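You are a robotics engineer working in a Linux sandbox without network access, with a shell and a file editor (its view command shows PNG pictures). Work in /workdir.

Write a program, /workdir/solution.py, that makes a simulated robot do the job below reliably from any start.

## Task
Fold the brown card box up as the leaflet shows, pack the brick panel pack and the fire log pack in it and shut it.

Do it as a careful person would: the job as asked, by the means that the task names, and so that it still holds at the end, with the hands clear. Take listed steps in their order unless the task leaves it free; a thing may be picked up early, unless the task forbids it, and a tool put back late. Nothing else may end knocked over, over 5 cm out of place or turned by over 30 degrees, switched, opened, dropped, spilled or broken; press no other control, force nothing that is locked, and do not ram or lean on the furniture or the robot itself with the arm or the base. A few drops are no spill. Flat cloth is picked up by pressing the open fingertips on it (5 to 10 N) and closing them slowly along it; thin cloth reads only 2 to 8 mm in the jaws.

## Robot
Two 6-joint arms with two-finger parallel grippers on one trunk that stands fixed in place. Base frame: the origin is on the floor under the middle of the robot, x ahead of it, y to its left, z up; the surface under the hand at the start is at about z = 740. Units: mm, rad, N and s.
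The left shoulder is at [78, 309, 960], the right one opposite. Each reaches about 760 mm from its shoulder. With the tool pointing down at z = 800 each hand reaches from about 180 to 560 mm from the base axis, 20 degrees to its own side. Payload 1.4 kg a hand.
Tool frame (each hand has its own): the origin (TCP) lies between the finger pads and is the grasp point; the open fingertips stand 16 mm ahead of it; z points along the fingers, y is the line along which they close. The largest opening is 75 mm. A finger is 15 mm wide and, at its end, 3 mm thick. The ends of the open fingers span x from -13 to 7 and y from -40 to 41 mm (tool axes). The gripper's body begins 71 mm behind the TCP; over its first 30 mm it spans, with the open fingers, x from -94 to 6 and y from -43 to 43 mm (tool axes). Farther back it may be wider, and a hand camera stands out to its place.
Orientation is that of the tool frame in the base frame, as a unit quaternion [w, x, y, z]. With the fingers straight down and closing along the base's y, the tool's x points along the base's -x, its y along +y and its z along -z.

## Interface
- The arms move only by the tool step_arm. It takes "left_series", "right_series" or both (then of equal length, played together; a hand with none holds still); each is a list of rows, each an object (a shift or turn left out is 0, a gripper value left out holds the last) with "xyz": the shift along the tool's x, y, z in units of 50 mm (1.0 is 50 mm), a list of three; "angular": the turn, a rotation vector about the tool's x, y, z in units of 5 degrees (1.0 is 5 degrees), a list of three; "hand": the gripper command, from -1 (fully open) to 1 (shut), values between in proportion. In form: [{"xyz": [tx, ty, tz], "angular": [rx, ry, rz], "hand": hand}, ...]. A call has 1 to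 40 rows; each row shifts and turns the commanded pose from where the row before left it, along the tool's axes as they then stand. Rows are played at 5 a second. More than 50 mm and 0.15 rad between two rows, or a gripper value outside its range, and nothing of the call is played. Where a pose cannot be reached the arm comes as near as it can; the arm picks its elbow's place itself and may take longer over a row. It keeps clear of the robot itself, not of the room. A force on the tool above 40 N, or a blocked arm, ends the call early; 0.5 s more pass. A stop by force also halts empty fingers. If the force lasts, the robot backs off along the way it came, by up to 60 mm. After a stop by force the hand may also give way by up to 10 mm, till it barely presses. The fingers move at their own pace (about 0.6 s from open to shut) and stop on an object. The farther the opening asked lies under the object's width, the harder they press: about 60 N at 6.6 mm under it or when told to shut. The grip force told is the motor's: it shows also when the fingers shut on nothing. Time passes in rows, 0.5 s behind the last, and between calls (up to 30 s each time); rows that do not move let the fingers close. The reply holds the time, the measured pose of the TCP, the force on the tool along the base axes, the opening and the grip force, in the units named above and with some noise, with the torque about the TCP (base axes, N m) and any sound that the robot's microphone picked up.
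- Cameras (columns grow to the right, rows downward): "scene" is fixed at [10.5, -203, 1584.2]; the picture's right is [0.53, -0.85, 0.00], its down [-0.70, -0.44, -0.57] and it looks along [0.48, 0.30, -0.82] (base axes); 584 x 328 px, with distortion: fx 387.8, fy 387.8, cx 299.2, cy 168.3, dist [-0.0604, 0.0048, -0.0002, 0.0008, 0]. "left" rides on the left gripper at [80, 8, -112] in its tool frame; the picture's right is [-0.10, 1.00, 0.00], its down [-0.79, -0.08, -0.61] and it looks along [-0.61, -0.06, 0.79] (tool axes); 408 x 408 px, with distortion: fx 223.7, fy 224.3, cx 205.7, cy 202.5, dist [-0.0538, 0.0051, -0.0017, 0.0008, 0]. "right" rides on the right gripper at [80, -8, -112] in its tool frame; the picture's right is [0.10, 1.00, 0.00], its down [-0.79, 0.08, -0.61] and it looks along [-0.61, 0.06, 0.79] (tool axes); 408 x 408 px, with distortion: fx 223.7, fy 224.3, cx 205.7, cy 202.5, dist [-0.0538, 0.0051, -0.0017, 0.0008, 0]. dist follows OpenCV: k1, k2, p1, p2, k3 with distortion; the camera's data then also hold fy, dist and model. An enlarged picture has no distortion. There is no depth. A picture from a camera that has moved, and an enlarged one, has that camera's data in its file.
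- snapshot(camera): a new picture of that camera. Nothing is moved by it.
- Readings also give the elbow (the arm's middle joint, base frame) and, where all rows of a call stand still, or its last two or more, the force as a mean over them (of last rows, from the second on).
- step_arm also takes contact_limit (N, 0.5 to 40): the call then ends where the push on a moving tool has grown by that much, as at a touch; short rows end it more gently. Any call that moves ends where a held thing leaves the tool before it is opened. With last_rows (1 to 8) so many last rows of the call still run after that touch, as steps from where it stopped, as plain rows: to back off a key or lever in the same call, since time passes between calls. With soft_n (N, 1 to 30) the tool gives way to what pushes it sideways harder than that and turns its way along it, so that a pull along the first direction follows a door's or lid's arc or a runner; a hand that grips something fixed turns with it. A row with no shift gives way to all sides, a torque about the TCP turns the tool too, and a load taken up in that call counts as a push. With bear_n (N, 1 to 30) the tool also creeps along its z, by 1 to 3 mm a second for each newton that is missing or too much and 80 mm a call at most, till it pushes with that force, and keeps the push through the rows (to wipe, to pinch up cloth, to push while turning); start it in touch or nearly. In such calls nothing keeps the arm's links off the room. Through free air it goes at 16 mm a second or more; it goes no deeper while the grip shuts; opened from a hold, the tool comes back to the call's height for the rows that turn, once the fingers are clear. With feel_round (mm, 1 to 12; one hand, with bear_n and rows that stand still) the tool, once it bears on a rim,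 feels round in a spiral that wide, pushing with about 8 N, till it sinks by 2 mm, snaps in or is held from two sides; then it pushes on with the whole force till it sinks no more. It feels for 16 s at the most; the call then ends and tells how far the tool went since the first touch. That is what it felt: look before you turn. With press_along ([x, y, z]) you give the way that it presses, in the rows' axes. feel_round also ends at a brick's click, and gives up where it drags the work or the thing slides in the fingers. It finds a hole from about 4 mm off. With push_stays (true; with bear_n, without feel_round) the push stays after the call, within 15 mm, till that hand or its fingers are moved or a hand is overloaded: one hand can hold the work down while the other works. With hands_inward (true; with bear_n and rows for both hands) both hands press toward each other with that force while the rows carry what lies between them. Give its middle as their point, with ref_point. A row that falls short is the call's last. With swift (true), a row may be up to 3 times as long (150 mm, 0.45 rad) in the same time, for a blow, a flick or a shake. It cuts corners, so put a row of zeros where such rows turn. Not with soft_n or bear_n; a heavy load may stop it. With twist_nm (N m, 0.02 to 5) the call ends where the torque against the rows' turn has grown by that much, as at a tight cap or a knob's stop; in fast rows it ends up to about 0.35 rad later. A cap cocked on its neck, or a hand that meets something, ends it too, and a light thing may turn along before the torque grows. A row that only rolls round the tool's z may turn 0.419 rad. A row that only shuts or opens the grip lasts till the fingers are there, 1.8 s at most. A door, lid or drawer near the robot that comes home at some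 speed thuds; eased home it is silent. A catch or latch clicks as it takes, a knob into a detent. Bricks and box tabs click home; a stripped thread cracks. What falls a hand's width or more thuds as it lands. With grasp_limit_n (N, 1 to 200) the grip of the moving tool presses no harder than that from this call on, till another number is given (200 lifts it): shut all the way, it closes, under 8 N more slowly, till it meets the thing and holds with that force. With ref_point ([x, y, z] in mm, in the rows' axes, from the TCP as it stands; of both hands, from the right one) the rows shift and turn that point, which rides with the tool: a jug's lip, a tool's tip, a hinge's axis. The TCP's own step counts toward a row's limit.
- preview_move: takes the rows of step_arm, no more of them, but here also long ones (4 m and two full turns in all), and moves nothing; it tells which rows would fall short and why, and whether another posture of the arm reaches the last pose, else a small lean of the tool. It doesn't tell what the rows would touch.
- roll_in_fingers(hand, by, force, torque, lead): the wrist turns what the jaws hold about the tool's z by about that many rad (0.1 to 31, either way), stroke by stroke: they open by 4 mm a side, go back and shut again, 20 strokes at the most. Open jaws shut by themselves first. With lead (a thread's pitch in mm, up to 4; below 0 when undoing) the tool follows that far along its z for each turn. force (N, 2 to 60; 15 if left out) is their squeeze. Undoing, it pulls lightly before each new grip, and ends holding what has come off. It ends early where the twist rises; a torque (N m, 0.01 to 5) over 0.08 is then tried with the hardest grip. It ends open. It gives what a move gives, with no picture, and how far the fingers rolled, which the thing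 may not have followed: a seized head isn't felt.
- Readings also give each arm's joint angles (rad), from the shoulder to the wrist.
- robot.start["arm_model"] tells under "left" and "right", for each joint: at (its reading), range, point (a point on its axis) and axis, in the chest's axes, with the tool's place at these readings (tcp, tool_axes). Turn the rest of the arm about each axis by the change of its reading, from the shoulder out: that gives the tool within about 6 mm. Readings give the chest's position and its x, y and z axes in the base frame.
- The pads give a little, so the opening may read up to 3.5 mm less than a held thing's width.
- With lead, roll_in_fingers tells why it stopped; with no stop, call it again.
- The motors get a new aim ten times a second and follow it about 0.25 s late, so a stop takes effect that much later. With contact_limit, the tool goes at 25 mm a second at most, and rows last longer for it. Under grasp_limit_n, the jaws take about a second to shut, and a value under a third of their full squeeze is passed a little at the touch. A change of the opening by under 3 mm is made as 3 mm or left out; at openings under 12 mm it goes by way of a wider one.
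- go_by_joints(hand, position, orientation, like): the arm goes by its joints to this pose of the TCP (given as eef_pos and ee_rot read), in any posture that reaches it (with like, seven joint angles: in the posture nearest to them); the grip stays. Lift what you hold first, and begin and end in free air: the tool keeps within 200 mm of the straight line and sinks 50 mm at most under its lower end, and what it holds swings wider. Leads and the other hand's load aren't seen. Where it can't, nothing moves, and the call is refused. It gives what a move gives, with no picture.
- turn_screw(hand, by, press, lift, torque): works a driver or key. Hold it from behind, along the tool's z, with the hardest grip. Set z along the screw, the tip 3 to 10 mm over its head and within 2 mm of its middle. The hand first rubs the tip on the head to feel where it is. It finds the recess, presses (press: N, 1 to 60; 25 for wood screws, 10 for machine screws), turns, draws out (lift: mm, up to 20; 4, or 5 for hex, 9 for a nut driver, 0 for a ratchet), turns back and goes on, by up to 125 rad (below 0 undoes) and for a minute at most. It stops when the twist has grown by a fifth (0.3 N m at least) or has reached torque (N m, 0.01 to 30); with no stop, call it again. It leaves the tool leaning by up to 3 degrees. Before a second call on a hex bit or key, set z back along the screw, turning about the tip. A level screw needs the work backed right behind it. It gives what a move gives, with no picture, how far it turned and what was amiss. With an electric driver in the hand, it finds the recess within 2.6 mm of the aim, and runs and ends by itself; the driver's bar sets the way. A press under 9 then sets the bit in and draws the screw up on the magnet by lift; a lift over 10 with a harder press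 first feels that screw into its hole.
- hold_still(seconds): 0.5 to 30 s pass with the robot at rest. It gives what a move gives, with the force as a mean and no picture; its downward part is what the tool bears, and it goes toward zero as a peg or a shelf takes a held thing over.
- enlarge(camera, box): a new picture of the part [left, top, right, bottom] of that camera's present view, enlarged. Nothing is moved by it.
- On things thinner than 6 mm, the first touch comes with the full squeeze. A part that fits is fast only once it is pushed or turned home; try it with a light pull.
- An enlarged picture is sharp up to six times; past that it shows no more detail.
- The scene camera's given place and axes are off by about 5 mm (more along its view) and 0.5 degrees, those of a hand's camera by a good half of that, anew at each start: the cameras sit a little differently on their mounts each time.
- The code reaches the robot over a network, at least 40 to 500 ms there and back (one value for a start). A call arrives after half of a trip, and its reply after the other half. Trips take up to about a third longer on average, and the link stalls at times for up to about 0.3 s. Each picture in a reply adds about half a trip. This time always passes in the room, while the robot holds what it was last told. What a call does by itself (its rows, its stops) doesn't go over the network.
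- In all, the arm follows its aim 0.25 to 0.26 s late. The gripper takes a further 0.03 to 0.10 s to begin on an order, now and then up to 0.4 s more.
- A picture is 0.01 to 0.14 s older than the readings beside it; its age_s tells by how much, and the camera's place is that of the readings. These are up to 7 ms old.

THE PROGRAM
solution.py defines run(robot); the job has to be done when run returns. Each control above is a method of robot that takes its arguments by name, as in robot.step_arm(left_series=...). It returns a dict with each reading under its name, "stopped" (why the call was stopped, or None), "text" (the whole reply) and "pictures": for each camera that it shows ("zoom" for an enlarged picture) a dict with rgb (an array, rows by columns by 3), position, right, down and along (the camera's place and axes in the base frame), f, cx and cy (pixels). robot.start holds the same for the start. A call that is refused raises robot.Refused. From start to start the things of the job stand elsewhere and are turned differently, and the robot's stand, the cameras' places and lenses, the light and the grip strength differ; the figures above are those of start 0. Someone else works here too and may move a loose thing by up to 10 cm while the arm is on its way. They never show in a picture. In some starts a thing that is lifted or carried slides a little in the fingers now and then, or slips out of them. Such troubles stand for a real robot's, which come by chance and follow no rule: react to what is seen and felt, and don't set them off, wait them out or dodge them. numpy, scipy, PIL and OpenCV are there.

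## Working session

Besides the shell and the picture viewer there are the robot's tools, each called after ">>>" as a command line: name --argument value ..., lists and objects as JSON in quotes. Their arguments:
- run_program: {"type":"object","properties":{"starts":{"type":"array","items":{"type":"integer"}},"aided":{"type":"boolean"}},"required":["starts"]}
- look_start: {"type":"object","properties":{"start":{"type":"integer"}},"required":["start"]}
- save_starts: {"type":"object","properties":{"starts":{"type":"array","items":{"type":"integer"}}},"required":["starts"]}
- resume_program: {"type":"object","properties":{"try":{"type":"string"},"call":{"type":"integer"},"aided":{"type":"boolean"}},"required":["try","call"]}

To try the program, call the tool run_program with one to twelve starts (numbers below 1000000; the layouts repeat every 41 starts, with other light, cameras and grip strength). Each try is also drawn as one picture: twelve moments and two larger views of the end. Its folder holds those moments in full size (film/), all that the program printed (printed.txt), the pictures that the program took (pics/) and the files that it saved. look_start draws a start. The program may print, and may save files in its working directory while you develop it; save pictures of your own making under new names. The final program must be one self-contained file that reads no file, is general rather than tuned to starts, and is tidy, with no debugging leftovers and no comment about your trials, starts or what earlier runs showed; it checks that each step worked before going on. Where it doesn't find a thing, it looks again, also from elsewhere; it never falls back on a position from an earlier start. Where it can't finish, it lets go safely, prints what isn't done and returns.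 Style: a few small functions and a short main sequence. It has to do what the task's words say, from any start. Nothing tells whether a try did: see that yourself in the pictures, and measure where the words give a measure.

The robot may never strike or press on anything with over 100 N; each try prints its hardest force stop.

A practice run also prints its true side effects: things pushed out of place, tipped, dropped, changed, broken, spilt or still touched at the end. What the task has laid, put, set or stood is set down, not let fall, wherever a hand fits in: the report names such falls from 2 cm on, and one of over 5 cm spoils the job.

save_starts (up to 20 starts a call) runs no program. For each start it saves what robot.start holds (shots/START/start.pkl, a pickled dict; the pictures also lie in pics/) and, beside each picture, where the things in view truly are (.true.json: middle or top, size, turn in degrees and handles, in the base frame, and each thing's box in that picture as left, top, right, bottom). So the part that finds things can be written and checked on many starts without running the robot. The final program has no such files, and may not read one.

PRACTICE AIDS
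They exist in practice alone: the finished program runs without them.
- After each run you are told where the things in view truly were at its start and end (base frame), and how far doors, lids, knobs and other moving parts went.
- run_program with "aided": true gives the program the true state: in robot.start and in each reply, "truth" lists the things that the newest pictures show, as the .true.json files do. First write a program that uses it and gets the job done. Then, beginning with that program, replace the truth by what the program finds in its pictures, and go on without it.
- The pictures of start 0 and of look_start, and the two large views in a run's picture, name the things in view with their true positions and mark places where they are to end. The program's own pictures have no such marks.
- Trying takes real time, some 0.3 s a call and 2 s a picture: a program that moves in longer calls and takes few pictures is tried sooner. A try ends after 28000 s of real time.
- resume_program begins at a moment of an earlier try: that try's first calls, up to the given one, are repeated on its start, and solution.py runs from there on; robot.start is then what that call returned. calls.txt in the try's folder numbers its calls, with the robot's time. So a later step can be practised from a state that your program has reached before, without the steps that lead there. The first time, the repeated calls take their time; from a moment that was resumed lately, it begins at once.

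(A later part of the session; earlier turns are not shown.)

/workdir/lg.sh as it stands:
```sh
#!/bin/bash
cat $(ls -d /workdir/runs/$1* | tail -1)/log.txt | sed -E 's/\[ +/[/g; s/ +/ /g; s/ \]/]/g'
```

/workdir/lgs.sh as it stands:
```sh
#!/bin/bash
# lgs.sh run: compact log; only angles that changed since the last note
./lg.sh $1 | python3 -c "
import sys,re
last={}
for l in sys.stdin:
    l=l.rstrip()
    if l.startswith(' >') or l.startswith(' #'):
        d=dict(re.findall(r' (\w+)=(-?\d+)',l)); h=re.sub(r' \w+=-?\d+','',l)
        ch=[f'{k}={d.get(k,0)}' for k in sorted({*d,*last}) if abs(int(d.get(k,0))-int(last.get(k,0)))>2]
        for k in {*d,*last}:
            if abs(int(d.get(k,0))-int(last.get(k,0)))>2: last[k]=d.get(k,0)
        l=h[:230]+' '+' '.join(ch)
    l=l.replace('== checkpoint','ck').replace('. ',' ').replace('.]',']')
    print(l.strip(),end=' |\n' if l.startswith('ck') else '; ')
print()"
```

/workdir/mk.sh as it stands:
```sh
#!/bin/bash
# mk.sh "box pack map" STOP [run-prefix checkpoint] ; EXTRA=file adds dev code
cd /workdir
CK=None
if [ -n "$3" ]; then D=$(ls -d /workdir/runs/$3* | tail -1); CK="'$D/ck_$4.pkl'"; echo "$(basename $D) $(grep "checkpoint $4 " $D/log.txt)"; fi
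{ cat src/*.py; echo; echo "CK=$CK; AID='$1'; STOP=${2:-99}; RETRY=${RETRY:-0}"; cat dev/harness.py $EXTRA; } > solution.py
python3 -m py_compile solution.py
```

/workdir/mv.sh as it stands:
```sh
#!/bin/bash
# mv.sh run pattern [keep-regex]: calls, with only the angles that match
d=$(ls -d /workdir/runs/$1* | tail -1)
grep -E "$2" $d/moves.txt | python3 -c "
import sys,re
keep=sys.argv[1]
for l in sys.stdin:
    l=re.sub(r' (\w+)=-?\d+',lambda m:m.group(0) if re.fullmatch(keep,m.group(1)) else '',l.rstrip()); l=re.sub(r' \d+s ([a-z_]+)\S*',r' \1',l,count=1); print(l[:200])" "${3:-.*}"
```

```bash
cd /workdir; sed -i 's#cat $(ls -d /workdir/runs/$1\* | tail -1)/log.txt#cat $(ls -d /workdir/runs/$1 /workdir/runs/$1_* 2>/dev/null | head -1)/log.txt#' lg.sh; sed -i 's#d=$(ls -d /workdir/runs/$1\* | tail -1)#d=$(ls -d /workdir/runs/$1 /workdir/runs/$1_* 2>/dev/null | head -1)#' mv.sh; sed -i 's#D=$(ls -d /workdir/runs/$3\* | tail -1)#D=$(ls -d /workdir/runs/$3 /workdir/runs/$3_* 2>/dev/null | head -1)#' mk.sh; for s in 1 17 2; do echo "=== $s"; ./lgs.sh 066_start$s; done 2>&1 | cut -c1-1500
```

```text
=== 1
box v1 0.80 d[14.3 -0.7 1]; calib v2 11 0.67 d[-5 5.6 -0.1]; > calibrate #69 box(319,97;14); edge v3 320.0; > survey #84 box(319,97;14); pack v4 bric True 0.83 [478 -90 90] d[-6 2.5 0.5]; pack v5 fire True 0.68 [566 -95 38] d[-4 3 -1.8]; map v6 28599 [455 -208]; pack v7 bric True 0.70 [478 -90 90] d[-8.5 2.5 -3.5]; > slide_pack brick panel pack #105 box(319,97;14); pack v8 bric True 0.84 [327 -387 48] d[-7 0.2 0]; pack v9 fire True 0.45 [566 -95 38] d[-5.5 3 5]; > slide_pack fire log pack #122 box(319,97;14); pack v10 fire True 0.50 [294 -280 19] d[-5.5 3 -1.5]; box v11 0.89 d[-4.1 5.4 -0.1]; > drag #142 box(385,61;5); box v12 0.89 d[-4 5.4 0]; box v13 0.85 d[-3.1 4.8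 0]; calib v14 12 0.55 d[-5.9 4.1 -0.1]; > calibrate #224 box(385,61;5); ck 1 call 224 406s |
> lift right side #237 box(385,62;5) RS=5; > lift right side #249 box(385,62;5) RS=50; > fold_side right #257 box(385,62;5) RS=80; box v15 0.89 d[-3.9 4.5 -0.1] RS=79/80; ck 2 call 264 485s |
> lift left side #282 box(386,61;4) LS=11; > fold_side left #289 box(386,61;4) LS=80; box v16 0.89 d[-4 3.9 0.1] LS=78/80; ck 3 call 296 550s |
> fold_ear left back #316 box(385,60;4) LBE=80; box v17 0.89 d[-4.5 4.4 0.1] LBE=78/80; ck 4 call 323 610s |
> fold_ear right back #341 box(385,60;4) RBE=82; box v18 0.89 d[-4.4 4.9 0.1] RBE=86/82; ck 5 call 348 666s |
> fold_ear right front #368 box(384,61;4) RFE=89; box v19 0.89 d[-4 3.9 0.1] RFE=90/89; ck 6 call 375 731s |
> fold_ear left front #389 box(384,61;4) LFE=89; box v20 0.89 d[-3.4 6.3 -0.4] LFE=90/89; ck 7 call 396 788s |
> shift #410 box(336,25;90); box v21 0.88 d[3 5 0]; > lift front #433 box(336,25;90) front=17 top=5; > lift_front #434 box(336,25;90); box v22 0.88 d[4 4 0.2] front=21/17; ck 8 call 440 867s |
> roll_front #458 box(336,25;90) LS=88 RS=88 front=88 inner=86 top=64; > lock_front #491 box(341,19;90) LS=80 RS=81 front=52 inner=72 top=37; box v23 0.87 d[4 4 0.2] front=52/52 top=32/37 inner=82/72; > roll_front #522 box(341,19;90) LS=87 RS=87 front=89 inner=101 top=53; > lock_front #554 box(339,4;91 tilt4) front=86 inner=93 top=45; box v24 0.88 d[4.5 4 0.5] front=51/52 top=17/36 inner=90/72; > shift #576 box(334,22;90) LS=80 RS=81 front=52 inner=72 top=36; box v25 0.87 d[3 4.5 0.2]; > roll_front #606 box(335,20;90) LS=86 RS=86 front=88 inner=101 top=48; > lock_front #641 box(333,4;91 tilt4) inner=93 top=45; box v26 0.87 d[4 2.9 -0.2] front=54/52 top=4/36 inner=90/72; > shift #660 box(335,25;90) LS=80 RS=81 front=52 inner=72 top=36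; box v27 0.86 d[5 5.5 0]; > roll_front #691 box(336,23;90) front=55 inner=85 top=23; > lock_front #719 box(345,58;90) RS=77 front=52 inner=21 top=18; box v28 0.88 d[3 4.5 0] front=54/52 top=72/18 inner=90/21; > shift #740 box(333,26;90) RS=81; box v29 0.87 d[4 5.5 0]; > roll_front #768 box(334,23;91) RBE=77 RFE=76 front=45 inner=49 top=12; > lock_front #782 box(344,62;91) RFE=89 RS=74 front=52 inner=28 top=-1; box v30 0.87 d[4 3.5 -0.5] front=52/52 top=1/-1 inner=24/28; 'the {" and ".join(least)} would not stay folded'); <run_path>.Failed: the front and top and inner would not stay folded; ; > end #788 box(344,62;91); 
=== 17
box v1 0.60 d[-1.4 -2.9 -2]; calib v2 12 1.85 d[2.2 0 -0.5]; > calibrate #79 box(424,-33;-10); edge v3 168.0; > survey #94 box(424,-33;-10); pack v4 bric True 0.74 [516 -281 -49] d[3.2 -6 0]; pack v5 fire True 0.68 [617 -241 31] d[6.5 -4.5 4]; map v6 16247 [605 -359]; pack v7 bric True 0.58 [516 -281 -49] d[0.8 -3.2 2.5]; > slide_pack brick panel pack #111 box(424,-33;-10); pack v8 bric True 0.75 [329 -533 -92] d[2.8 -4 -1]; pack v9 fire True 0.72 [617 -241 31] d[3 -3.5 -2]; > slide_pack fire log pack #127 box(424,-33;-10); pack v10 fire True 0.79 [315 -429 -1] d[3.2 -3.8 -0.5]; box v11 0.90 d[5.4 1.6 -0.2]; > drag #146 box(381,1;-1); box v12 0.90 d[7 0.1 0]; box v13 0.82 d[6.5 0.6 0]; calib v14 12 1.09 d[4.1 0.1 -0.1]; > calibrate #228 box(381,1;-1); ck 1 call 228 431s |
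> lift right side #244 box(381,1;0) RS=27; > fold_side right #252 box(381,1;0) RS=80; box v15 0.89 d[6.6 0.6 -0.6] RS=79/80; ck 2 call 259 498s |
> lift left side #280 box(381,1;0) LS=30; > fold_side left #288 box(381,1;-1) LS=80; box v16 0.89 d[6.6 -0.9 0.4] LS=74/80; ck 3 call 295 574s |
> fold_ear left back #311 box(381,-2;-2 tilt4) LBE=85 front=-7; box v17 0.89 d[6.5 1.8 -0.6] LBE=82/85; ck 4 call 318 631s |
> fold_ear right back #338 box(382,-3;-2) RBE=83 front=-2; box v18 0.89 d[6.6 0.8 0.4] RBE=84/83; ck 5 call 345 695s |
> fold_ear right front #361 box(380,-4;-2) RFE=89; box v19 0.89 d[6.6 0.8 -0.1] RFE=90/89; ck 6 call 368 756s |
> fold_ear left front #383 box(380,-4;-2) LFE=89; box v20 0.89 d[6 2.3 -0.6] LFE=90/89; ck 7 call 390 817s |
> shift #404 box(370,-125;91); box v21 0.87 d[1.4 -7 -0.2]; > lift front #427 box(370,-125;91) front=7 top=4; > lift_front #428 box(370,-125;91); box v22 0.88 d[-0.1 -8 -0.5] front=8/7; > lift front #447 box(370,-125;91) front=11; > lift_front #448 box(370,-125;91); box v23 0.87 d[0.9 -6.5 -0.5] front=14/11; ck 8 call 454 945s |
> roll_front #476 box(370,-124;91) LS=89 RS=89 front=88 inner=60 top=85; > lock_front #516 box(370,-126;91) inner=105 top=74; box v24 0.83 d[1 -4 -0.5] front=89/90 top=90/74 inner=90/105; ck 9 call 522 1077s |
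#531 1095s level_front R[-56.3 2.2 53.4] e[1.2 2.1 0.4] w0.0 heard: click, click LBE=0 LFE=0 LS=0 RBE=0 RFE=0 RS=0 front=0 inner=0 top=0; > level_front #534 box(370,-126;91) LBE=84 LFE=90 LS=89 RBE=82 RFE=90 RS=89 front=89 inner=89 top=90; box v25 0.83 d[-0.1 -5 0] front=89/89; ck 10 call 540 1108s |
> shift #555 box(307,-2;0); box v26 0.89 d[6.5 3 0]; > press_ear right #575 box(307,-2;0) RBE=95; box v27 0.89 d[5.5 2 0] RBE=94/95; ck 11 call 582 1201s |
#587 1212s hold<press_ear R[-2.9 -33.5 1.6] e[-4.9 -5.4 -2.7] w0.0 right hand out of reach, approached as far as the arm can: row 4 (row 4: the arm would meet the robot's body; short by 9.0 mm and 0.035 rad) LBE=0 LFE=0 LS=0 RBE=0 RFE=0 RS=0 front=0 inner=0 top=0; > press_ear left #587 box(306,-1;0) LBE=84 LFE=90 LS=89 RBE=95 RFE=90 RS=89 front=89 inner=89 top=90; !! a move was stopped: out of reach; box v28 0.89 d[5 1.4 -0.2] LBE=80/84; ck 12 call 597 1227s |
> lift right wing #620 box(298,-3;1); > lift right wing #637 box(297,2;1); > lift right wing #654 box(297,4;1); > fold_wing right #665 box(297,4;1); box v29 0.89 d[5 1.5 -1.2] RW=3/0; > lift right wing #692 box(297,4;1); > lift right wing #705 box(297,6;1); > lift right wing #718 box(297,6;1); > fold_wing right #732 box(297,6;1); box v30 0.89 d[6 1.5 -0.7] RW=1/0; > lift right wing #758 box(297,6;1); > lift right wing #771 box(297,7;1); > lift right wing #784 box(297,7;1); > fold_wing right #800 box(297,7;1); box v31 0.89 d[5.5 1.5 -0.5] RW=2/0; > lift right wing #826 box(296,7;1); > lift right wing #839 box(295,7;1); > lift right wing #852 box(296,9;1); > fold_wing right #867 box(296,9;1); box v32 0.89 d[6.5 1.4 -0.5] RW=0/0; > lift right wing #896 box(295,9;1); > lift right wing #909 box(295,9;1); > lift right wing #927 box(295,10;1); > fold_wing right #942 box(295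,10;1); box v33 0.89 d[6 3.4 -0.5] RW=1/0; aise Failed(f'the {" and ".join(least)} would not stay folded'); <run_path>.Failed: the right wing would not stay folded; ; > end #949 box(294,10;1); 
=== 2
box v1 0.80 d[-7.7 -1 -0.5]; calib v2 12 0.73 d[-0.1 5.4 1.1]; > calibrate #70 box(410,29;33); edge v3 214.0; > survey #85 box(410,29;33); pack v4 bric True 0.68 [583 -103 -12] d[0 6 2.6]; pack v5 fire True 0.65 [537 -213 -56] d[4 5.2 2.2]; map v6 17108 [555 -359]; pack v7 fire True 0.44 [537 -213 -56] d[1 4.2 -1.5]; > slide_pack fire log pack #107 box(410,29;33); pack v8 fire True 0.43 [329 -491 -101] d[1.5 3 1]; pack v9 bric True 0.80 [583 -103 -12] d[-1 2.5 -1]; > slide_pack brick panel pack #123 box(410,29;33); pack v10 bric True 0.87 [318 -389 -51] d[2 2.2 1.5]; box v11 0.90 d[-0.1 7.2 1.4]; > drag #140 box(399,-10;4); box v12 0.89 d[-3.4 6.8 0.8]; box v13 0.88 d[-1.6 5.1 0.5]; calib v14 12 0.87 d[-2.2 4.4 0.6]; > calibrate #219 box(399,-10;4); ck 1 call 219 410s |
> lift right side #238 box(399,-10;4) RS=19; > fold_side right #247 box(399,-10;4) RS=80; box v15 0.89 d[-1.3 3.3 0.6] RS=78/80; ck 2 call 254 482s |
> lift left side #271 box(399,-10;4) LS=32; > fold_side left #282 box(399,-11;4) LS=81; box v16 0.90 d[-2.1 5.4 0.6] LS=80/81; ck 3 call 289 554s |
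> fold_ear left back #307 box(398,-10;4) LBE=86; box v17 0.89 d[-2.2 4.9 0.6] LBE=83/86; ck 4 call 314 613s |
> fold_ear right back #332 box(397,-11;4) RBE=77; box v18 0.89 d[-1.7 4.9 0.4] RBE=78/77; ck 5 call 339 673s |
> fold_ear right front #359 box(397,-11;4) RFE=89; box v19 0.89 d[-1.6 5.9 0.6] RFE=90/89; ck 6 call 366 740s |
> fold_ear left front #384 box(397,-11;4) LFE=90; box v20 0.89 d[-2.3 3.4 0.4] LFE=90/90; ck 7 call 391 803s |
> shift #404 box(373,-75;89); box v21 0.89 d[4 1 1.2]; > lift front #428 box(373,-75;90) front=9; > lift_front #429 box(373,-75;90); box v22 0.89 d[3 1.5 0.2] front=9/9; > lift front #454 box(373,-75;90); > lift_front #455 box(373,-75;90); box v23 0.89 d[4 1.5 0] front=12/11; > lift front #478 box(373,-75;90); > lift_front #479 box(373,-75;90); box v24 0.89 d[4 1.5 0] front=12/11; > lift front #504 box(372,-74;90) front=13; > lift_front #505 box(372,-74;90); box v25 0.89 d[4 1.5 0] front=14/13; ck 8 call 511 1026s |
> roll_front #537 box(372,-74;90) LS=89 RS=89 front=88 inner=73 top=83; #560 1120s lock_front<fold_front R[-59.3 3.1 15.6] e[1.4 3.1 -5] w9.0 heard: click, click LBE=0 LFE=0 LS=0 RBE=0 RFE=0 RS=0 front=0 inner=0 top=0; > lock_front #565 box(376,-71;90) LBE=85 LFE=90 LS=89 RBE=76 RFE=90 RS=89 front=90 inner=100 top=79; box v26 0.86 d[5 3.5 0] front=88/90 top=90/79 inner=90/100; ck 9 call 571 1136s |
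> level_front #583 box(376,-71;90) inner=89 top=90; box v27 0.85 d[3 3 0] front=89/89; ck 10 call 589 1166s |
> shift #600 box(314,-4;0); box v28 0.90 d[-2 4.5 0]; > press_ear right #621 box(314,-3;0) RBE=95; box v29 0.89 d[-1.5 3 0] RBE=94/95; ck 11 call 628 1252s |
> press_ear left #641 box(314,-3;0) LBE=95; box v30 0.89 d[-1 3.5 0] LBE=93/95; ck 12 call 648 1300s |
> lift right wing #664 box(314,-3;0) RW=4; > lift right wing #678 box(314,-3;0) RW=52; > fold_wing right #687 box(314,-3;0) RW=93; box v31 0.89 d[-2 4.5 0] RW=92/93; ck 13 call 694 1394s |
> lift left wing #714 box(315,-1;-1) LW=38 RW=88; > fold_wing left #714 box(315,-1;-1); !! the left arm cannot reach [498 17 798]; box v32 0.89 d[-5.1 4.9 0] LW=38/38; > fold_wing left #742 box(316,-3;-1) LW=42; box v33 0.89 d[-3.1 2.9 1] LW=41/42; > fold_wing left #766 box(315,-3;-2); box v34 0.89 d[-4.6 3.9 1] LW=40/42; > fold_wing left #790 box(315,-3;-2) LW=92; box v35 0.89 d[-3.6 3.4 1] LW=88/92; ck 14 call 797 1620s |
> shift #809 box(373,-82;90); box v36 0.89 d[3.5 1 -0.2]; > lift tuck #836 box(373,-83;90) tuck=49; > fold_tuck #846 box(373,-83;90) tuck=59; box v37 0.89 d[4 0 0] tuck=57/59; ck 15 call 853 1728s |
pack v38 bric True 0.88 [318 -389 -51] d[3.8 0.8 0.5]; > put_in brick panel pack #873 box(375,-83;90); box v39 0.82 d[3.5 1 0]; pack v40 bric True 0.88 [350 -84 88] d[-1.5 4.5 -1.5]; ck 16 call 886 1795s |
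pack v41 fire True 0.84 [329 -491 -101] d[4 2 2.1]; > put_in fire log pack #911 box(375,-83;90); box v42 0.73 d[3.5 2 -0.2]; pack v43 fire True 0.66 [402 -83 -91] d[-2 4.5 -1]; ck 17 call 924 1865s |
> raise_lid #942 box(374,-83;90 tilt2); box v44 0.74 d[4 0.5 0.2] back=22/21; ck 18 call 948 1920s |
> shut_lid #985 box(375,-83;89) LBE=90 RBE=90 back=88 lid=94 tuck=86; box v45 0.89 d[3.5 1.5 0.8] back=86/88 lid=91/94; ck 19 call 990 2010s |
> DONE #990 box(375,-83;89); 
```

```bash
cd /workdir; ./mv.sh 066_start17 '^#(60[0-9]|61[0-9]|620|63[0-7]) ' 'RW|lid|back' | cut -c1-130; echo; ./mv.sh 066_start2 '^#(73[0-9]|74[0-2]|78[0-9]|790) ' 'LW|lid|back' | cut -c1-130
```

```text
#600 settle L[190.9 34.7 17.5] e[5.9 -5.3 5.5] w0.0 box(298,-14;1)
#601 settle L[191.8 36.1 17.5] e[6.8 -3.9 5.5] w0.0 box(298,-14;1)
#602 settle L[192.3 36.6 16.8] e[7.3 -3.4 4.8] w0.0 box(298,-14;1)
#603 settle L[184.9 40.1 15.6] e[-0.1 0.1 3.6] w0.0 box(298,-14;1)
#604 hold L[181.1 45.4 -2.2] e[-3.9 5.4 -7.2] w0.0 box(298,-14;1)
#605 travel R[154.8 -131. 44.8] e[-22.5 -29.6 -40.2] w40.0 box(298,-14;1)
#606 go R[142.5 -138.4 -1.2] e[-34.8 -37. -9.] w39.8 box(298,-14;1)
#607 settle R[143.1 -137.2 -0.5] e[-34.2 -35.8 -8.3] w39.8 box(298,-14;1)
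#608 settle R[142.9 -136.7 -0.4] e[-34.4 -35.3 -8.3] w39.8 box(298,-14;1)
#609 settle R[143. -136.1 -0.4] e[-34.3 -34.7 -8.3] w39.8 box(298,-14;2)
#610 settle R[143.2 -136.7 -0.4] e[-34. -35.3 -8.2] w39.8 box(298,-14;2)
#611 lift R[143. -137.3 -2.8] e[-34.3 -35.9 -5.7] w40.3 box(298,-14;2)
#612 lift R[142. -131.1 -2.4] e[-35.3 -36.7 0.4] w39.2 box(298,-14;2)
#613 lift R[142.3 -134.3 -3.6] e[-35. -39.9 -0.7] w39.8 box(298,-14;2)
#614 lift R[144.8 -122.1 -3.] e[-32.5 -27.7 -0.1] w38.9 box(298,-14;2)
#615 lift R[144.9 -114.9 0.3] e[-32.4 -21.4 -5.6] w38.9 box(298,-6;1)
#616 lift R[144.5 -114. 0.3] e[-32.7 -21.5 -9.5] w38.9 box(298,-5;1)
#617 lift R[144.5 -113. 0.5] e[-32.8 -20.6 -9.4] w38.9 box(298,-4;1)
#618 lift R[144.1 -112.6 1.5] e[-33.2 -20.3 -8.8] w38.9 box(298,-4;1) RW=4
#619 lift R[144.3 -111.5 2.7] e[-33. -19.6 -8.7] w38.9 box(298,-3;1) RW=4
#620 lift R[141.3 -140.4 -0.] e[-3. -10.9 -14.7] w39.8 box(298,-3;1)
#630 lift R[150.9 -129.7 -3.7] e[-26.4 -35.3 -0.2] w39.8 box(298,-3;1)
#631 lift R[152. -117. -2.7] e[-25.3 -22.6 0.9] w39.2 box(298,-3;1)
#632 lift R[152.3 -116.5 -0.7] e[-25. -23. -5.9] w38.9 box(298,-3;1)
#633 lift R[152.1 -115.5 1.1] e[-25.2 -22.5 -6.2] w38.9 box(298,-2;1) RW=2
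#634 lift R[151.5 -113.8 3.2] e[-25.7 -21.3 -5.9] w38.9 box(298,-1;1) RW=6
#635 lift R[151.3 -112.3 4.1] e[-25.9 -20.6 -7.2] w38.9 box(297,2;1) RW=6
#636 lift R[156.6 -57.2 12.3] e[-20.7 34. -0.2] w40.0 box(297,2;1)
#637 lift R[148.6 -93. 1.2] e[-7.9 -17.8 -23.1] w40.3 box(297,2;1)

#730 settle R[186.6 -39.1 14.6] e[1.6 0.9 2.6] w0.0 box(316,-3;-1) LW=38
#731 settle R[186.4 -39.2 13.7] e[1.4 0.8 1.7] w0.0 box(316,-3;-1) LW=38
#732 hold R[179.6 -44. -1.5] e[-5.4 -4. -6.5] w0.0 box(316,-3;-1) LW=38
#733 travel L[190.4 124.3 82.] e[8.4 -1. 7.] w11.0 box(316,-3;-1) LW=38
#734 go L[186.7 125. 12.4] e[4.7 -0.3 3.] w0.0 box(316,-3;-1) LW=38
#735 settle L[187.5 124.7 11.9] e[5.5 -0.6 2.5] w0.0 box(316,-3;-1) LW=38
#736 settle L[186.7 124.3 11.7] e[4.7 -1. 2.3] w0.0 box(316,-3;-1) LW=38
#737 settle L[184.8 124.1 10.3] e[2.8 -1.2 0.9] w0.0 box(316,-3;-1) LW=38
#738 settle L[184.1 124.2 12.2] e[2.1 -1.1 2.8] w0.0 box(316,-3;-1) LW=38
#739 swing L[190.4 34.7 19.3] e[8.5 -7.8 1.] w0.0 box(316,-3;-1) LW=42
#740 wait box(316,-3;-1) LW=42
#741 swing L[185.1 82.8 33.6] e[3.2 -1.2 0.] w0.0 box(316,-3;-1) LW=42
#742 rise L[190. 80.4 88.7] e[8. -3.6 3.7] w0.0 box(316,-3;-1) LW=42
#780 hold R[181. -43.9 0.8] e[-4. -3.9 -4.2] w0.0 box(315,-3;-2) LW=42
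#781 travel L[191.4 125.1 81.4] e[9.4 -0.2 6.4] w6.0 box(315,-3;-2) LW=42
#782 go L[183.4 126.7 13.1] e[1.4 1.4 3.7] w0.0 box(315,-3;-2) LW=42
#783 settle L[188.7 123.7 13.3] e[6.7 -1.6 3.9] w0.0 box(315,-3;-2) LW=42
#784 settle L[182.7 124.6 8.7] e[0.7 -0.7 -0.7] w0.0 box(315,-3;-2) LW=42
#785 swing L[187.5 43.5 19.9] e[5.6 1. 1.5] w0.0 box(315,-3;-2) LW=148
#786 insist L[187.8 42.5 20.3] e[5.8 0.1 2.] w0.0 box(315,-3;-2) LW=149
#787 insist L[187.2 42.2 17.4] e[5.2 -0.3 -0.9] w0.0 box(315,-3;-2) LW=153
#788 wait box(315,-3;-2) LW=155
#789 swing L[183.1 83.6 32.4] e[1.2 -0.3 -1.2] w0.0 box(315,-3;-2) LW=92
#790 rise L[188.3 82.7 87.7] e[6.3 -1.2 2.7] w0.0 box(315,-3;-2) LW=92
```

```bash
cd /workdir; grep '^#587 ' runs/066_start17/moves.txt | cut -c150-; ./mv.sh 066_start17 '^#(58[89]|59[0-9]) ' 'RW|lid|back' | cut -c1-130; echo; ./mv.sh 066_start2 '^#(70[1-9]|71[0-4]) ' 'LW|lid|back' | cut -c1-130; grep -h -o 'out of reach.*' runs/*/moves.txt | cut -c1-400 | sort | uniq | head -3; grep -h -o 'stopped in row.*' runs/*/moves.txt | sed -E 's/row [0-9]+//; s/(left|right) hand//' | cut -c1-300 | sort | uniq -c | sort -rn | head -4
```

```text
ht hand out of reach, approached as far as the arm can: row 4 (row 4: the arm would meet the robot's body; short by 9.0 mm and 0.035 rad)
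#588 1214s <lambda><let_go L[3.8 170.1 296.4] e[1.9 0.8 4.9] w75.0 box(306,-1;0)
#589 1215s <lambda><let_go L[4.1 169.9 297.] e[2.3 0.6 5.5] w75.0 box(306,-1;0)
#590 1217s <lambda><let_go R[-2.7 -32.6 1.8] e[0.2 0.9 0.2] w0.0 box(306,-1;0)
#591 1219s <lambda><let_go R[-2.4 -27.3 3.4] e[0.5 6.1 1.8] w15.7 box(306,-1;0)
#592 rise R[-22.6 -55.7 89.6] e[-19.7 -22.3 -40.4] w16.0 box(298,-14;1)
#593 travel L[4.4 167.3 281.4] e[5.9 -1.7 -3.6] w75.0 box(298,-14;1)
#594 travel R[-8.5 -162.7 266.2] e[-7. 8.3 -18.8] w75.0 box(298,-14;1)
#595 wait box(298,-14;1)
#598 travel L[196.7 32.4 95.5] e[11.7 -7.6 10.5] w10.9 box(298,-14;1)
#599 go L[188.6 34.2 17.4] e[3.6 -5.8 5.4] w0.0 box(298,-14;1)

#701 hold R[179.1 -45.2 -1.] e[-5.9 -5.2 -6.] w0.0 box(313,-3;0)
#702 travel L[189.2 99.3 92.5] e[12.2 -2.1 7.5] w40.0 box(313,-3;0)
#703 go L[180.4 101.3 9.9] e[3.4 -0.1 2.1] w40.0 box(313,-3;0)
#704 settle L[180.5 99.6 9.] e[3.5 -1.8 1.2] w40.0 box(313,-3;0)
#705 settle L[178.9 99.9 8.1] e[1.9 -1.5 0.3] w40.0 box(313,-3;0)
#706 settle L[175. 101.3 8.2] e[-2. -0.2 0.3] w40.0 box(313,-3;0)
#707 settle L[177.6 100.5 8.7] e[0.6 -1. 0.9] w40.0 box(313,-3;0)
#708 lift L[180.5 101.5 2.1] e[3.5 0.1 -0.7] w39.9 box(313,-3;0)
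#709 lift L[181.5 94.4 3.3] e[4.6 -0. 1.2] w40.5 box(313,-3;0)
#710 lift L[180.9 94.2 2.] e[3.9 -0.3 -0.1] w40.0 box(313,-3;0)
#711 lift L[184.3 89.2 7.1] e[7.3 -5.3 5.] w41.0 box(314,-1;-1) LW=2
#712 lift L[184.7 88.2 18.2] e[7.7 -5.3 7.3] w41.0 box(315,-1;-1) LW=16
#713 lift L[184.6 85.4 24.8] e[7.6 -4.4 3.5] w41.0 box(315,-1;-1) LW=25
#714 lift L[186.7 15. 57.7] e[9.7 -71.1 30.3] w40.0 box(315,-1;-1) LW=38
out of reach, approached as far as the arm can: row 1 (row 1: the arm would meet the robot's body; short by 11.0 mm and 0.017 rad)
out of reach, approached as far as the arm can: row 1 (row 1: the arm would meet the robot's body; short by 12.0 mm and 0.017 rad)
out of reach, approached as far as the arm can: row 1 (row 1: the arm would meet the robot's body; short by 5.0 mm and 0.0 rad)
     24 stopped in  (): the held thing left the tool; the commanded pose is now the measured one
      1 stopped in  (): the force on the tool passed its limit at 40 N (the readings are from after the stop); the commanded pose is now the measured one
```

```bash
cd /workdir; ./mv.sh 066_start2 '^#(41[6-9]|42[0-8]|44[5-9]|45[0-4]) ' 'front|top|inner' | cut -c1-130; echo; ./mv.sh 066_start1 '^#(42[3-9]|43[0-3]|44[4-9]|4[5-8][0-9]|49[01]) ' 'front|top|inner' | sed -E 's/stopped in.*/stop/' | cut -c1-130
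```

```text
#416 travel R[-158.7 -11.3 82.8] e[-0.4 -2.3 -2.2] w40.1 box(373,-75;89) front=1
#417 go R[-159.2 -5.7 4.] e[-0.9 3.4 -4.7] w40.1 box(373,-75;89) front=1
#418 settle R[-159.2 -6.7 9.6] e[-0.9 2.3 0.9] w40.1 box(373,-75;89) front=1
#419 settle R[-158. -10.9 9.4] e[0.3 -1.8 0.6] w40.1 box(373,-75;89) front=1
#420 settle R[-158.1 -9.5 8.] e[0.3 -0.4 -0.7] w40.1 box(373,-75;89) front=1
#421 lift R[-159.3 -7. 3.6] e[-1. 2.1 -0.1] w39.9 box(373,-75;89) front=1
#422 lift R[-156.2 -6.6 3.6] e[-4.9 2.4 -0.] w40.5 box(373,-75;89) front=1
#423 lift R[-155.7 -6.7 3.5] e[-4.4 2.3 -0.1] w40.1 box(373,-75;89) front=1
#424 lift R[-153.7 -7.4 3.8] e[-2.4 1.7 0.2] w40.6 box(373,-75;89) front=1
#425 lift R[-147.2 -7.7 28.4] e[1.8 1.3 2.8] w40.6 box(373,-75;90) front=8 inner=6 top=6
#426 lift R[-137.1 -8. 51.6] e[3.5 1.1 1.8] w40.5 box(373,-75;90) front=16 inner=11 top=13
#427 lift R[-120.4 -7.5 74.3] e[5.9 1.6 2.4] w40.4 box(373,-75;90) front=29 inner=14 top=15
#428 lift R[-140.5 -7. 87.3] e[-2. 0.5 0.9] w40.1 box(373,-75;90) front=9
#445 settle R[-158.5 -10.4 9.6] e[-0.2 -1.4 0.9] w41.2 box(373,-75;90) front=6
#446 settle R[-157.9 -11.7 9.5] e[0.4 -2.7 0.7] w41.2 box(373,-75;90) front=6
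#447 lift R[-158.5 -11.4 4.3] e[-0.2 -2.4 0.6] w41.1 box(373,-75;90) front=2
#448 lift R[-149.8 -10.3 4.9] e[1.5 -1.2 0.6] w41.5 box(373,-75;90) front=3
#449 lift R[-150.8 -9.9 4.] e[0.5 -0.9 -0.3] w41.2 box(373,-75;90) front=3
#450 lift R[-149.1 -9.5 4.2] e[2.2 -0.5 -0.2] w41.7 box(373,-75;90) front=3
#451 lift R[-145.9 -10.9 30.9] e[3.1 -1.8 4.5] w39.3 box(373,-75;90) front=16 inner=1 top=1
#452 lift R[-135.4 -11.1 54.5] e[4.7 -2.1 2.8] w39.2 box(373,-75;90) front=25 inner=6 top=6
#453 lift R[-118.3 -10.4 74.7] e[7.5 -1.4 1.4] w39.0 box(373,-75;90) front=35 inner=10 top=11
#454 lift R[-137.7 -10.9 85.8] e[-1.4 -0.5 -0.8] w38.8 box(373,-75;90) front=11

#423 settle R[-159.4 -9.5 7.5] e[-1.1 -0.6 -1.3] w40.2 box(336,25;90)
#424 settle R[-158.6 -9.3 8.9] e[-0.3 -0.3 0.1] w40.2 box(336,25;90)
#425 lift R[-159.6 -8.3 2.9] e[-1.3 0.7 -0.8] w39.8 box(336,25;90)
#426 lift R[-150.2 -10.1 4.] e[1. -1.1 1.2] w40.2 box(336,25;90)
#427 lift R[-150.2 -9. 3.2] e[1.1 -0.1 0.3] w39.8 box(336,25;90)
#428 lift R[-149.2 -9.9 4.] e[2. -0.9 1.2] w40.6 box(336,25;90)
#429 lift R[-146.3 -11.2 28.3] e[2.7 -2.3 3.4] w40.6 box(336,25;90) front=7 inner=5 top=6
#430 lift R[-136.8 -10.7 50.] e[4.4 -1.7 1.9] w40.6 box(336,25;90) front=13 inner=12 top=13
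#431 lift R[-123.2 -10.9 69.4] e[5.5 -1.9 1.] w40.6 box(336,25;90) front=22 inner=14 top=19
#432 lift R[-98.3 -13.1 86.3] e[13.3 -4.1 0.8] w40.2 box(336,25;90) front=43 inner=11 top=18
#433 lift R[-117.4 -13.8 99.9] e[-1.1 -0.7 1.6] w40.2 box(336,25;90) front=17 top=5
#444 travel R[-185.5 -2.8 110.7] e[-0.5 -2.8 0.7] w14.8 box(336,25;90) front=17 top=5
#445 go R[-185. -0.2 35.2] e[-0. -0.2 0.2] w0.0 box(336,25;90) front=17 top=5
#446 raise_front R[-126. -2.8 74.] e[1.8 -2.8 3.2] w0.0 box(336,25;90) front=45 inner=5 top=12
#447 raise_front R[-95.5 -3. 80.3] e[0.7 -3. 0.9] w62.0 box(336,25;90) front=83 inner=6 top=13
#448 raise_front R[-55.2 -0.9 55.1] e[-2.8 -0.9 -0.3] w62.0 box(336,25;90) front=93 inner=13 top=54
#449 roll_front R[-53.5 -1.2 50.6] e[-0.4 -1.2 5.2] w59.3 box(336,25;90) front=93 inner=18 top=55
#450 roll_front R[-52.2 -1.7 47.1] e[0.9 -1.7 9.3] w59.3 box(336,25;90) front=93 inner=30 top=52
#451 roll_front R[-51.4 -1.1 45.3] e[2.9 -1.1 13.7] w54.2 box(336,25;90) front=92 inner=41 top=48
#452 roll_front R[-50.7 -0.8 44.5] e[5.9 -0.8 18.1] w50.3 box(336,25;90) front=92 inner=44 top=48
#453 roll_front R[-50.4 -0.4 43.3] e[6.2 -0.4 16.9] w48.0 box(336,25;90) front=92 inner=48 top=47
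#454 roll_front R[-51.2 0.7 41.2] e[5.5 0.7 14.9] w48.0 box(336,25;90) front=92 inner=56 top=44
#455 roll_front R[-52.8 0.9 39.5] e[3.8 0.9 13.2] w48.0 box(336,25;90) front=91 inner=61 top=42
#456 roll_front R[-69.9 6.1 8.2] e[-11. 6.1 -15.5] w43.3 box(336,25;90) front=89 inner=95 top=73
#457 roll_front R[-65.5 5. 12.7] e[-4.8 5. -9.7] w39.4 box(336,25;90) front=88 inner=94 top=68
#458 roll_front R[-54.7 2.4 19.] e[2.6 2.4 -4.1] w32.8 box(336,25;90) front=88 inner=86 top=64
#459 rise L[4.7 29.7 94.4] e[-1.3 -2.4 -0.6] w0.0 box(336,21;90) front=87 inner=86 top=62
#460 travel L[279.8 18.5 284.6] e[-1.3 -2.3 -0.4] w74.5 box(336,21;90) front=87 inner=86 top=62
#461 lock_front R[-53.8 -1.7 15.4] e[4. -1.7 0.4] w37.4 box(342,27;91) front=90 inner=95 top=61
#462 lock_front R[-59.4 -1.6 7.9] e[4. -1.6 -10.6] w22.6 box(342,30;91 tilt1) front=90 inner=110 top=65 stop
#463 lock_front R[-60. -2.7 8.6] e[3.5 -2.7 -9.9] w22.2 box(343,30;91 tilt1) front=90 inner=110 top=65
#464 lock_front R[-59.9 -3.2 13.3] e[1.2 -3.2 -6.3] w17.6 box(343,25;91 tilt3) front=90 inner=111 top=61
#465 lock_front R[-58.6 -2.5 17.9] e[0. -2.5 -2.7] w12.1 box(341,25;91 tilt4) front=90 inner=114 top=62
#466 lock_front R[-63.3 -2.2 15.3] e[-2.6 -2.2 -5.3] w8.6 box(342,23;91) front=90 inner=116 top=63
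#467 lock_front R[-65.6 -2.4 4.5] e[-4.9 -2.4 -16.1] w8.6 box(342,21;91) front=90 inner=116 top=63
#468 lock_front R[-65.4 -2.1 5.8] e[-4.8 -2.1 -14.8] w8.6 box(342,21;91) front=90 inner=116 top=63
#469 lock_front R[-67.8 1.1 12.8] e[-7.2 1.1 -7.9] w8.6 box(339,18;91 tilt1) front=90 inner=117 top=63
#470 lock_front R[-56.7 -1.6 13.7] e[2. -1.6 -0.2] w40.2 box(343,27;90 tilt1) front=89 inner=102 top=51
#471 lock_front R[-58.1 -3.5 8.9] e[6.2 -3.5 -9.2] w25.4 box(344,32;91 tilt1) front=90 inner=118 top=55 stop
#472 lock_front R[-59.2 -5. 8.7] e[5.1 -5. -9.4] w25.4 box(344,32;91) front=90 inner=118 top=55
#473 lock_front R[-61.2 -3.2 12.5] e[0.4 -3.2 -6.9] w17.9 box(343,25;91 tilt3) front=90 inner=115 top=58
#474 lock_front R[-59.7 -2.7 18.2] e[-1. -2.7 -2.4] w12.9 box(342,25;91 tilt4) front=90 inner=116 top=59
#475 lock_front R[-62.6 -2.8 16.5] e[-1.9 -2.8 -4.1] w8.6 box(342,24;91) front=90 inner=119 top=60
#476 lock_front R[-68.4 -0.4 3.7] e[-7.8 -0.4 -16.9] w8.6 box(340,18;91) front=90 inner=119 top=60
#477 lock_front R[-69.1 0. 5.3] e[-8.5 0. -15.3] w8.6 box(340,18;91) front=90 inner=119 top=60
#478 lock_front R[-67.7 1.9 13.6] e[-7.1 1.9 -7.] w8.6 box(337,18;91 tilt1) front=90 inner=119 top=60
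#479 lock_front R[-56.6 -3.5 12.5] e[2.9 -3.5 -0.5] w41.7 box(344,27;90 tilt1) front=89 inner=109 top=41
#480 lock_front R[-58.5 -5. 9.2] e[6.6 -5. -8.5] w27.7 box(345,32;91) front=90 inner=121 top=50 stop
#481 lock_front R[-59.1 -6. 9.5] e[6. -6. -8.2] w27.7 box(345,32;91) front=90 inner=120 top=52
#482 lock_front R[-59.2 -3.8 11.1] e[2.8 -3.8 -8.1] w19.1 box(344,32;90 tilt2) front=90 inner=119 top=57 stop
#483 lock_front R[-59.8 -3.6 12.8] e[2.1 -3.6 -6.4] w19.1 box(343,27;91 tilt3) front=90 inner=116 top=57
#484 lock_front R[-59.4 -3.6 17.9] e[-0.7 -3.6 -2.7] w13.7 box(342,24;91 tilt4) front=90 inner=116 top=58
#485 lock_front R[-64.5 -2.5 14.6] e[-3.9 -2.5 -6.] w8.6 box(342,22;91) front=90 inner=120 top=60
#486 lock_front R[-67.1 -3. 4.2] e[-6.5 -3. -16.4] w8.6 box(342,20;91) front=90 inner=119 top=60
#487 lock_front R[-67. -2.5 5.9] e[-6.4 -2.5 -14.7] w8.6 box(342,20;91) front=90 inner=119 top=60
#488 lock_front R[-68.7 1. 14.7] e[-8.1 1. -5.9] w8.6 box(338,16;91 tilt1) front=90 inner=120 top=60
#489 lock_front R[-65.1 -0.6 20.9] e[-4.4 -0.6 0.3] w17.6 box(340,15;91 tilt3) front=90 inner=113 top=56
#490 lock_front R[-64.4 -0.6 21.8] e[-3.8 -0.6 1.2] w38.6 box(340,8;91) front=87 inner=98 top=44
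#491 rise R[-64. -0.9 79.9] e[-3.3 -0.9 -0.] w41.3 box(341,19;90) front=52 inner=72 top=37
```

```bash
cd /workdir; ./mv.sh 066_start2 'roll_front|lock_front' 'front|top|inner' | sed -E 's/stopped in.*/stop/; s/box\([0-9,;-]*//; s/_front//' | cut -c1-110 | tail -n +3;  ./mv.sh 066_start17 'roll_front|lock_front' 'front|top|inner' | sed -E 's/stopped in.*/stop/; s/box\([0-9,;-]*//; s/_front//' | cut -c1-110 | tail -n +7 | head -34
```

```text
#525 raise R[-132.9 -1.2 72.3] e[-5.1 -1.2 1.5] w0.0 ) front=41 inner=8 top=10
#526 raise R[-95.3 -0.8 81.1] e[0.9 -0.8 1.7] w62.0 ) front=86 inner=6 top=7
#527 raise R[-54.6 1.2 53.3] e[-2.2 1.2 -2.1] w62.0 ) front=93 inner=13 top=57
#528 roll R[-52.5 0.7 50.3] e[0.7 0.7 5.] w59.1 ) front=93 inner=16 top=59
#529 roll R[-52.8 0.3 46.3] e[0.3 0.3 8.4] w59.0 ) front=92 inner=31 top=54
#530 roll R[-51.3 -0.2 44.9] e[3. -0.2 13.3] w54.1 ) front=92 inner=34 top=57
#531 roll R[-50.9 0.2 43.9] e[5.7 0.2 17.5] w49.4 ) front=92 inner=38 top=56
#532 roll R[-51.4 -0.1 42.7] e[5.2 -0.1 16.3] w49.5 ) front=92 inner=44 top=54
#533 roll R[-53.1 0.5 40.6] e[3.5 0.5 14.2] w49.6 ) front=91 inner=52 top=50
#534 roll R[-54.2 0.7 38.4] e[2.4 0.7 12.1] w49.7 ) front=91 inner=60 top=46
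#535 roll R[-67. 5.6 10.8] e[-8.1 5.6 -13.] w44.9 ) front=88 inner=77 top=84
#536 roll R[-64.7 5.1 12.2] e[-4. 5.1 -10.2] w40.1 ) front=88 inner=77 top=84
#537 roll R[-56.7 4.9 15.5] e[0.6 4.9 -7.6] w32.5 ) front=88 inner=73 top=83
#540 lock R[-54.7 0.1 15.6] e[3. 0.1 1.] w37.2 ) front=90 inner=76 top=80
#541 lock R[-58.8 -0.6 15.5] e[4.7 -0.7 -3.] w24.2 ) front=90 inner=99 top=72
#542 lock R[-59.9 -0. 14.3] e[1.2 -0. -5.3] w17.2 ) front=90 inner=106 top=71 stop
#543 lock R[-59.2 1.1 13.6] e[1.9 1.1 -6.] w17.1 ) front=90 inner=107 top=70
#544 lock R[-58.8 -0.1 18.9] e[-0.1 -0.1 -1.7] w12.3  tilt2) front=90 inner=106 top=69
#545 lock R[-60.3 -0.3 17.7] e[0.3 -0.3 -2.9] w8.8  tilt1) front=90 inner=110 top=70
#546 lock R[-61.8 1. 12.1] e[-1.2 1. -8.6] w8.8 ) front=90 inner=109 top=71
#547 lock R[-61.8 1. 12.1] e[-1.2 1. -8.6] w8.8 ) front=90 inner=109 top=72
#548 lock R[-62.1 0.8 11.3] e[-1.5 0.8 -9.3] w8.8 ) front=90 inner=107 top=73
#549 lock R[-62.1 0.7 11.] e[-1.5 0.7 -9.6] w8.8 ) front=90 inner=105 top=75
#550 lock R[-61.7 0.7 12.5] e[-1.1 0.7 -8.1] w8.8 ) front=90 inner=105 top=75
#551 lock R[-61.3 1.2 15.4] e[-0.6 1.2 -5.2] w8.8  tilt1) front=90 inner=105 top=75
#552 lock R[-55.9 -0.2 15.2] e[2.8 -0.2 1.3] w40.0 ) front=90 inner=105 top=74
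#553 lock R[-61.5 -1.3 9.7] e[2.8 -1.3 -8.3] w28.1 ) front=90 inner=105 top=74
#554 lock R[-60.8 0.2 14.] e[0.8 0.2 -5.4] w19.4 ) front=90 inner=105 top=74
#555 lock R[-57.5 1.6 19.6] e[1.1 1.6 -1.] w14.3 ) front=90 inner=106 top=73
#556 lock R[-57.9 1.2 19.6] e[2.7 1.2 -1.] w8.9 ) front=90 inner=106 top=74
#557 lock R[-58.1 1. 18.9] e[2.5 1. -1.7] w8.9 ) front=90 inner=106 top=74
#558 lock R[-58.5 1.6 17.8] e[2.1 1.6 -2.8] w8.9 ) front=90 inner=106 top=75
#559 lock R[-59.4 3.3 16.1] e[1.3 3.3 -4.5] w9.0 ) front=90 inner=101 top=80
#560 lock R[-59.3 3.1 15.6] e[1.4 3.1 -5.] w9.0 ) front=90 inner=100 top=80 heard: click, click
#561 lock R[-57.7 1.1 18.] e[2.9 1.1 -2.6] w9.0 ) front=90 inner=100 top=80
#562 lock R[-57.7 2. 19.7] e[3. 2. -0.9] w9.0 ) front=90 inner=100 top=80
#563 lock R[-57.8 2.3 21.9] e[2.9 2.3 1.3] w19.0 ) front=90 inner=100 top=79
#564 lock R[-57.4 2.2 22.6] e[3.3 2.2 2.] w40.0 ) front=90 inner=100 top=79
#565 rise R[-57.5 1.3 81.8] e[3.1 1.3 1.8] w40.0 ) front=90 inner=100 top=79
#468 roll R[-52.4 -2.4 46.7] e[0.8 -2.4 8.8] w59.4 ) front=93 inner=24 top=57
#469 roll R[-51.3 -2.5 44.3] e[3. -2.5 12.7] w54.3 ) front=92 inner=37 top=54
#470 roll R[-51. -2.8 44.2] e[5.7 -2.8 17.9] w49.8 ) front=92 inner=38 top=54
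#471 roll R[-51.6 -2.3 42.3] e[5. -2.3 15.9] w49.8 ) front=92 inner=45 top=52
#472 roll R[-52.1 -2.1 40.6] e[4.6 -2.1 14.2] w49.8 ) front=91 inner=48 top=52
#473 roll R[-53.5 -2.7 39.7] e[3.1 -2.7 13.3] w50.1 ) front=91 inner=54 top=49
#474 roll R[-65.5 3.1 11.5] e[-6.5 3.1 -12.2] w42.3 ) front=89 inner=67 top=91
#475 roll R[-62.1 1.6 13.6] e[-1.3 1.6 -8.8] w39.5 ) front=89 inner=65 top=90
#476 roll R[-53.3 1.1 20.9] e[3.9 1.1 -2.2] w32.2 ) front=88 inner=60 top=85
#479 lock R[-53.5 -1.3 19.8] e[3.7 -1.3 1.6] w36.4 ) front=90 inner=64 top=90
#480 lock R[-57.1 -2.5 20.4] e[5.9 -2.5 -1.3] w25.2 ) front=90 inner=89 top=77
#481 lock R[-59.5 -1.7 21.] e[1.4 -1.7 -1.8] w17.1 ) front=90 inner=105 top=71 stop
#482 lock R[-60.9 -3.8 18.9] e[-0.1 -3.8 -3.9] w16.8 ) front=90 inner=105 top=71
#483 lock R[-61.9 -2.9 20.7] e[-3.3 -2.9 -3.1] w12.0  tilt1) front=90 inner=107 top=72 stop
#484 lock R[-60.2 -3.9 22.5] e[-1.5 -3.9 -1.3] w12.0 ) front=90 inner=107 top=72
#485 lock R[-61.8 -3.3 22.7] e[-1.2 -3.3 -1.1] w8.7 ) front=90 inner=108 top=72
#486 lock R[-61.6 -3. 20.6] e[-1. -3. -3.2] w8.7 ) front=90 inner=108 top=72
#487 lock R[-61.8 -2.6 20.] e[-1.1 -2.6 -3.8] w8.7 ) front=90 inner=108 top=72
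#488 lock R[-62.2 -1.2 18.6] e[-1.6 -1.2 -5.2] w8.7 ) front=90 inner=108 top=72
#489 lock R[-62.1 -1.7 18.6] e[-1.4 -1.7 -5.2] w8.7 ) front=90 inner=107 top=73
#490 lock R[-61.2 -3.2 21.7] e[-0.6 -3.2 -2.1] w8.7 ) front=90 inner=107 top=73
#491 lock R[-61. -2.8 22.7] e[-0.3 -2.8 -1.1] w8.7 ) front=90 inner=107 top=73
#492 lock R[-57.4 -2.9 17.7] e[0.5 -2.9 -0.2] w38.6 ) front=90 inner=108 top=70
#493 lock R[-62.2 -5.9 14.] e[1.8 -5.9 -6.] w27.2 ) front=90 inner=108 top=70
#494 lock R[-61.6 -4.3 16.1] e[-0.2 -4.3 -5.2] w19.0 ) front=90 inner=108 top=70
#495 lock R[-60.2 -3.5 21.2] e[-1.6 -3.5 -1.3] w12.9 ) front=90 inner=108 top=71
#496 lock R[-61.9 -3.3 20.8] e[-1.2 -3.3 -1.6] w8.7 ) front=90 inner=107 top=74
#497 lock R[-61.9 -3.3 19.2] e[-1.2 -3.3 -3.2] w8.7 ) front=90 inner=107 top=74
#498 lock R[-61.9 -2.3 18.2] e[-1.2 -2.3 -4.2] w8.7 ) front=90 inner=107 top=74
#499 lock R[-61.9 -2.1 17.9] e[-1.2 -2.1 -4.6] w8.7 ) front=90 inner=107 top=74
#500 lock R[-62. -1.8 17.5] e[-1.4 -1.8 -5.] w8.7 ) front=90 inner=106 top=74
#501 lock R[-61.1 -3.4 20.6] e[-0.4 -3.4 -1.8] w8.7 ) front=90 inner=106 top=74
#502 lock R[-61.4 -3.3 21.2] e[-0.7 -3.3 -1.2] w8.7 ) front=90 inner=106 top=74
#503 lock R[-58.8 -2.8 14.8] e[0.1 -2.8 -0.9] w41.2 ) front=90 inner=108 top=70
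```

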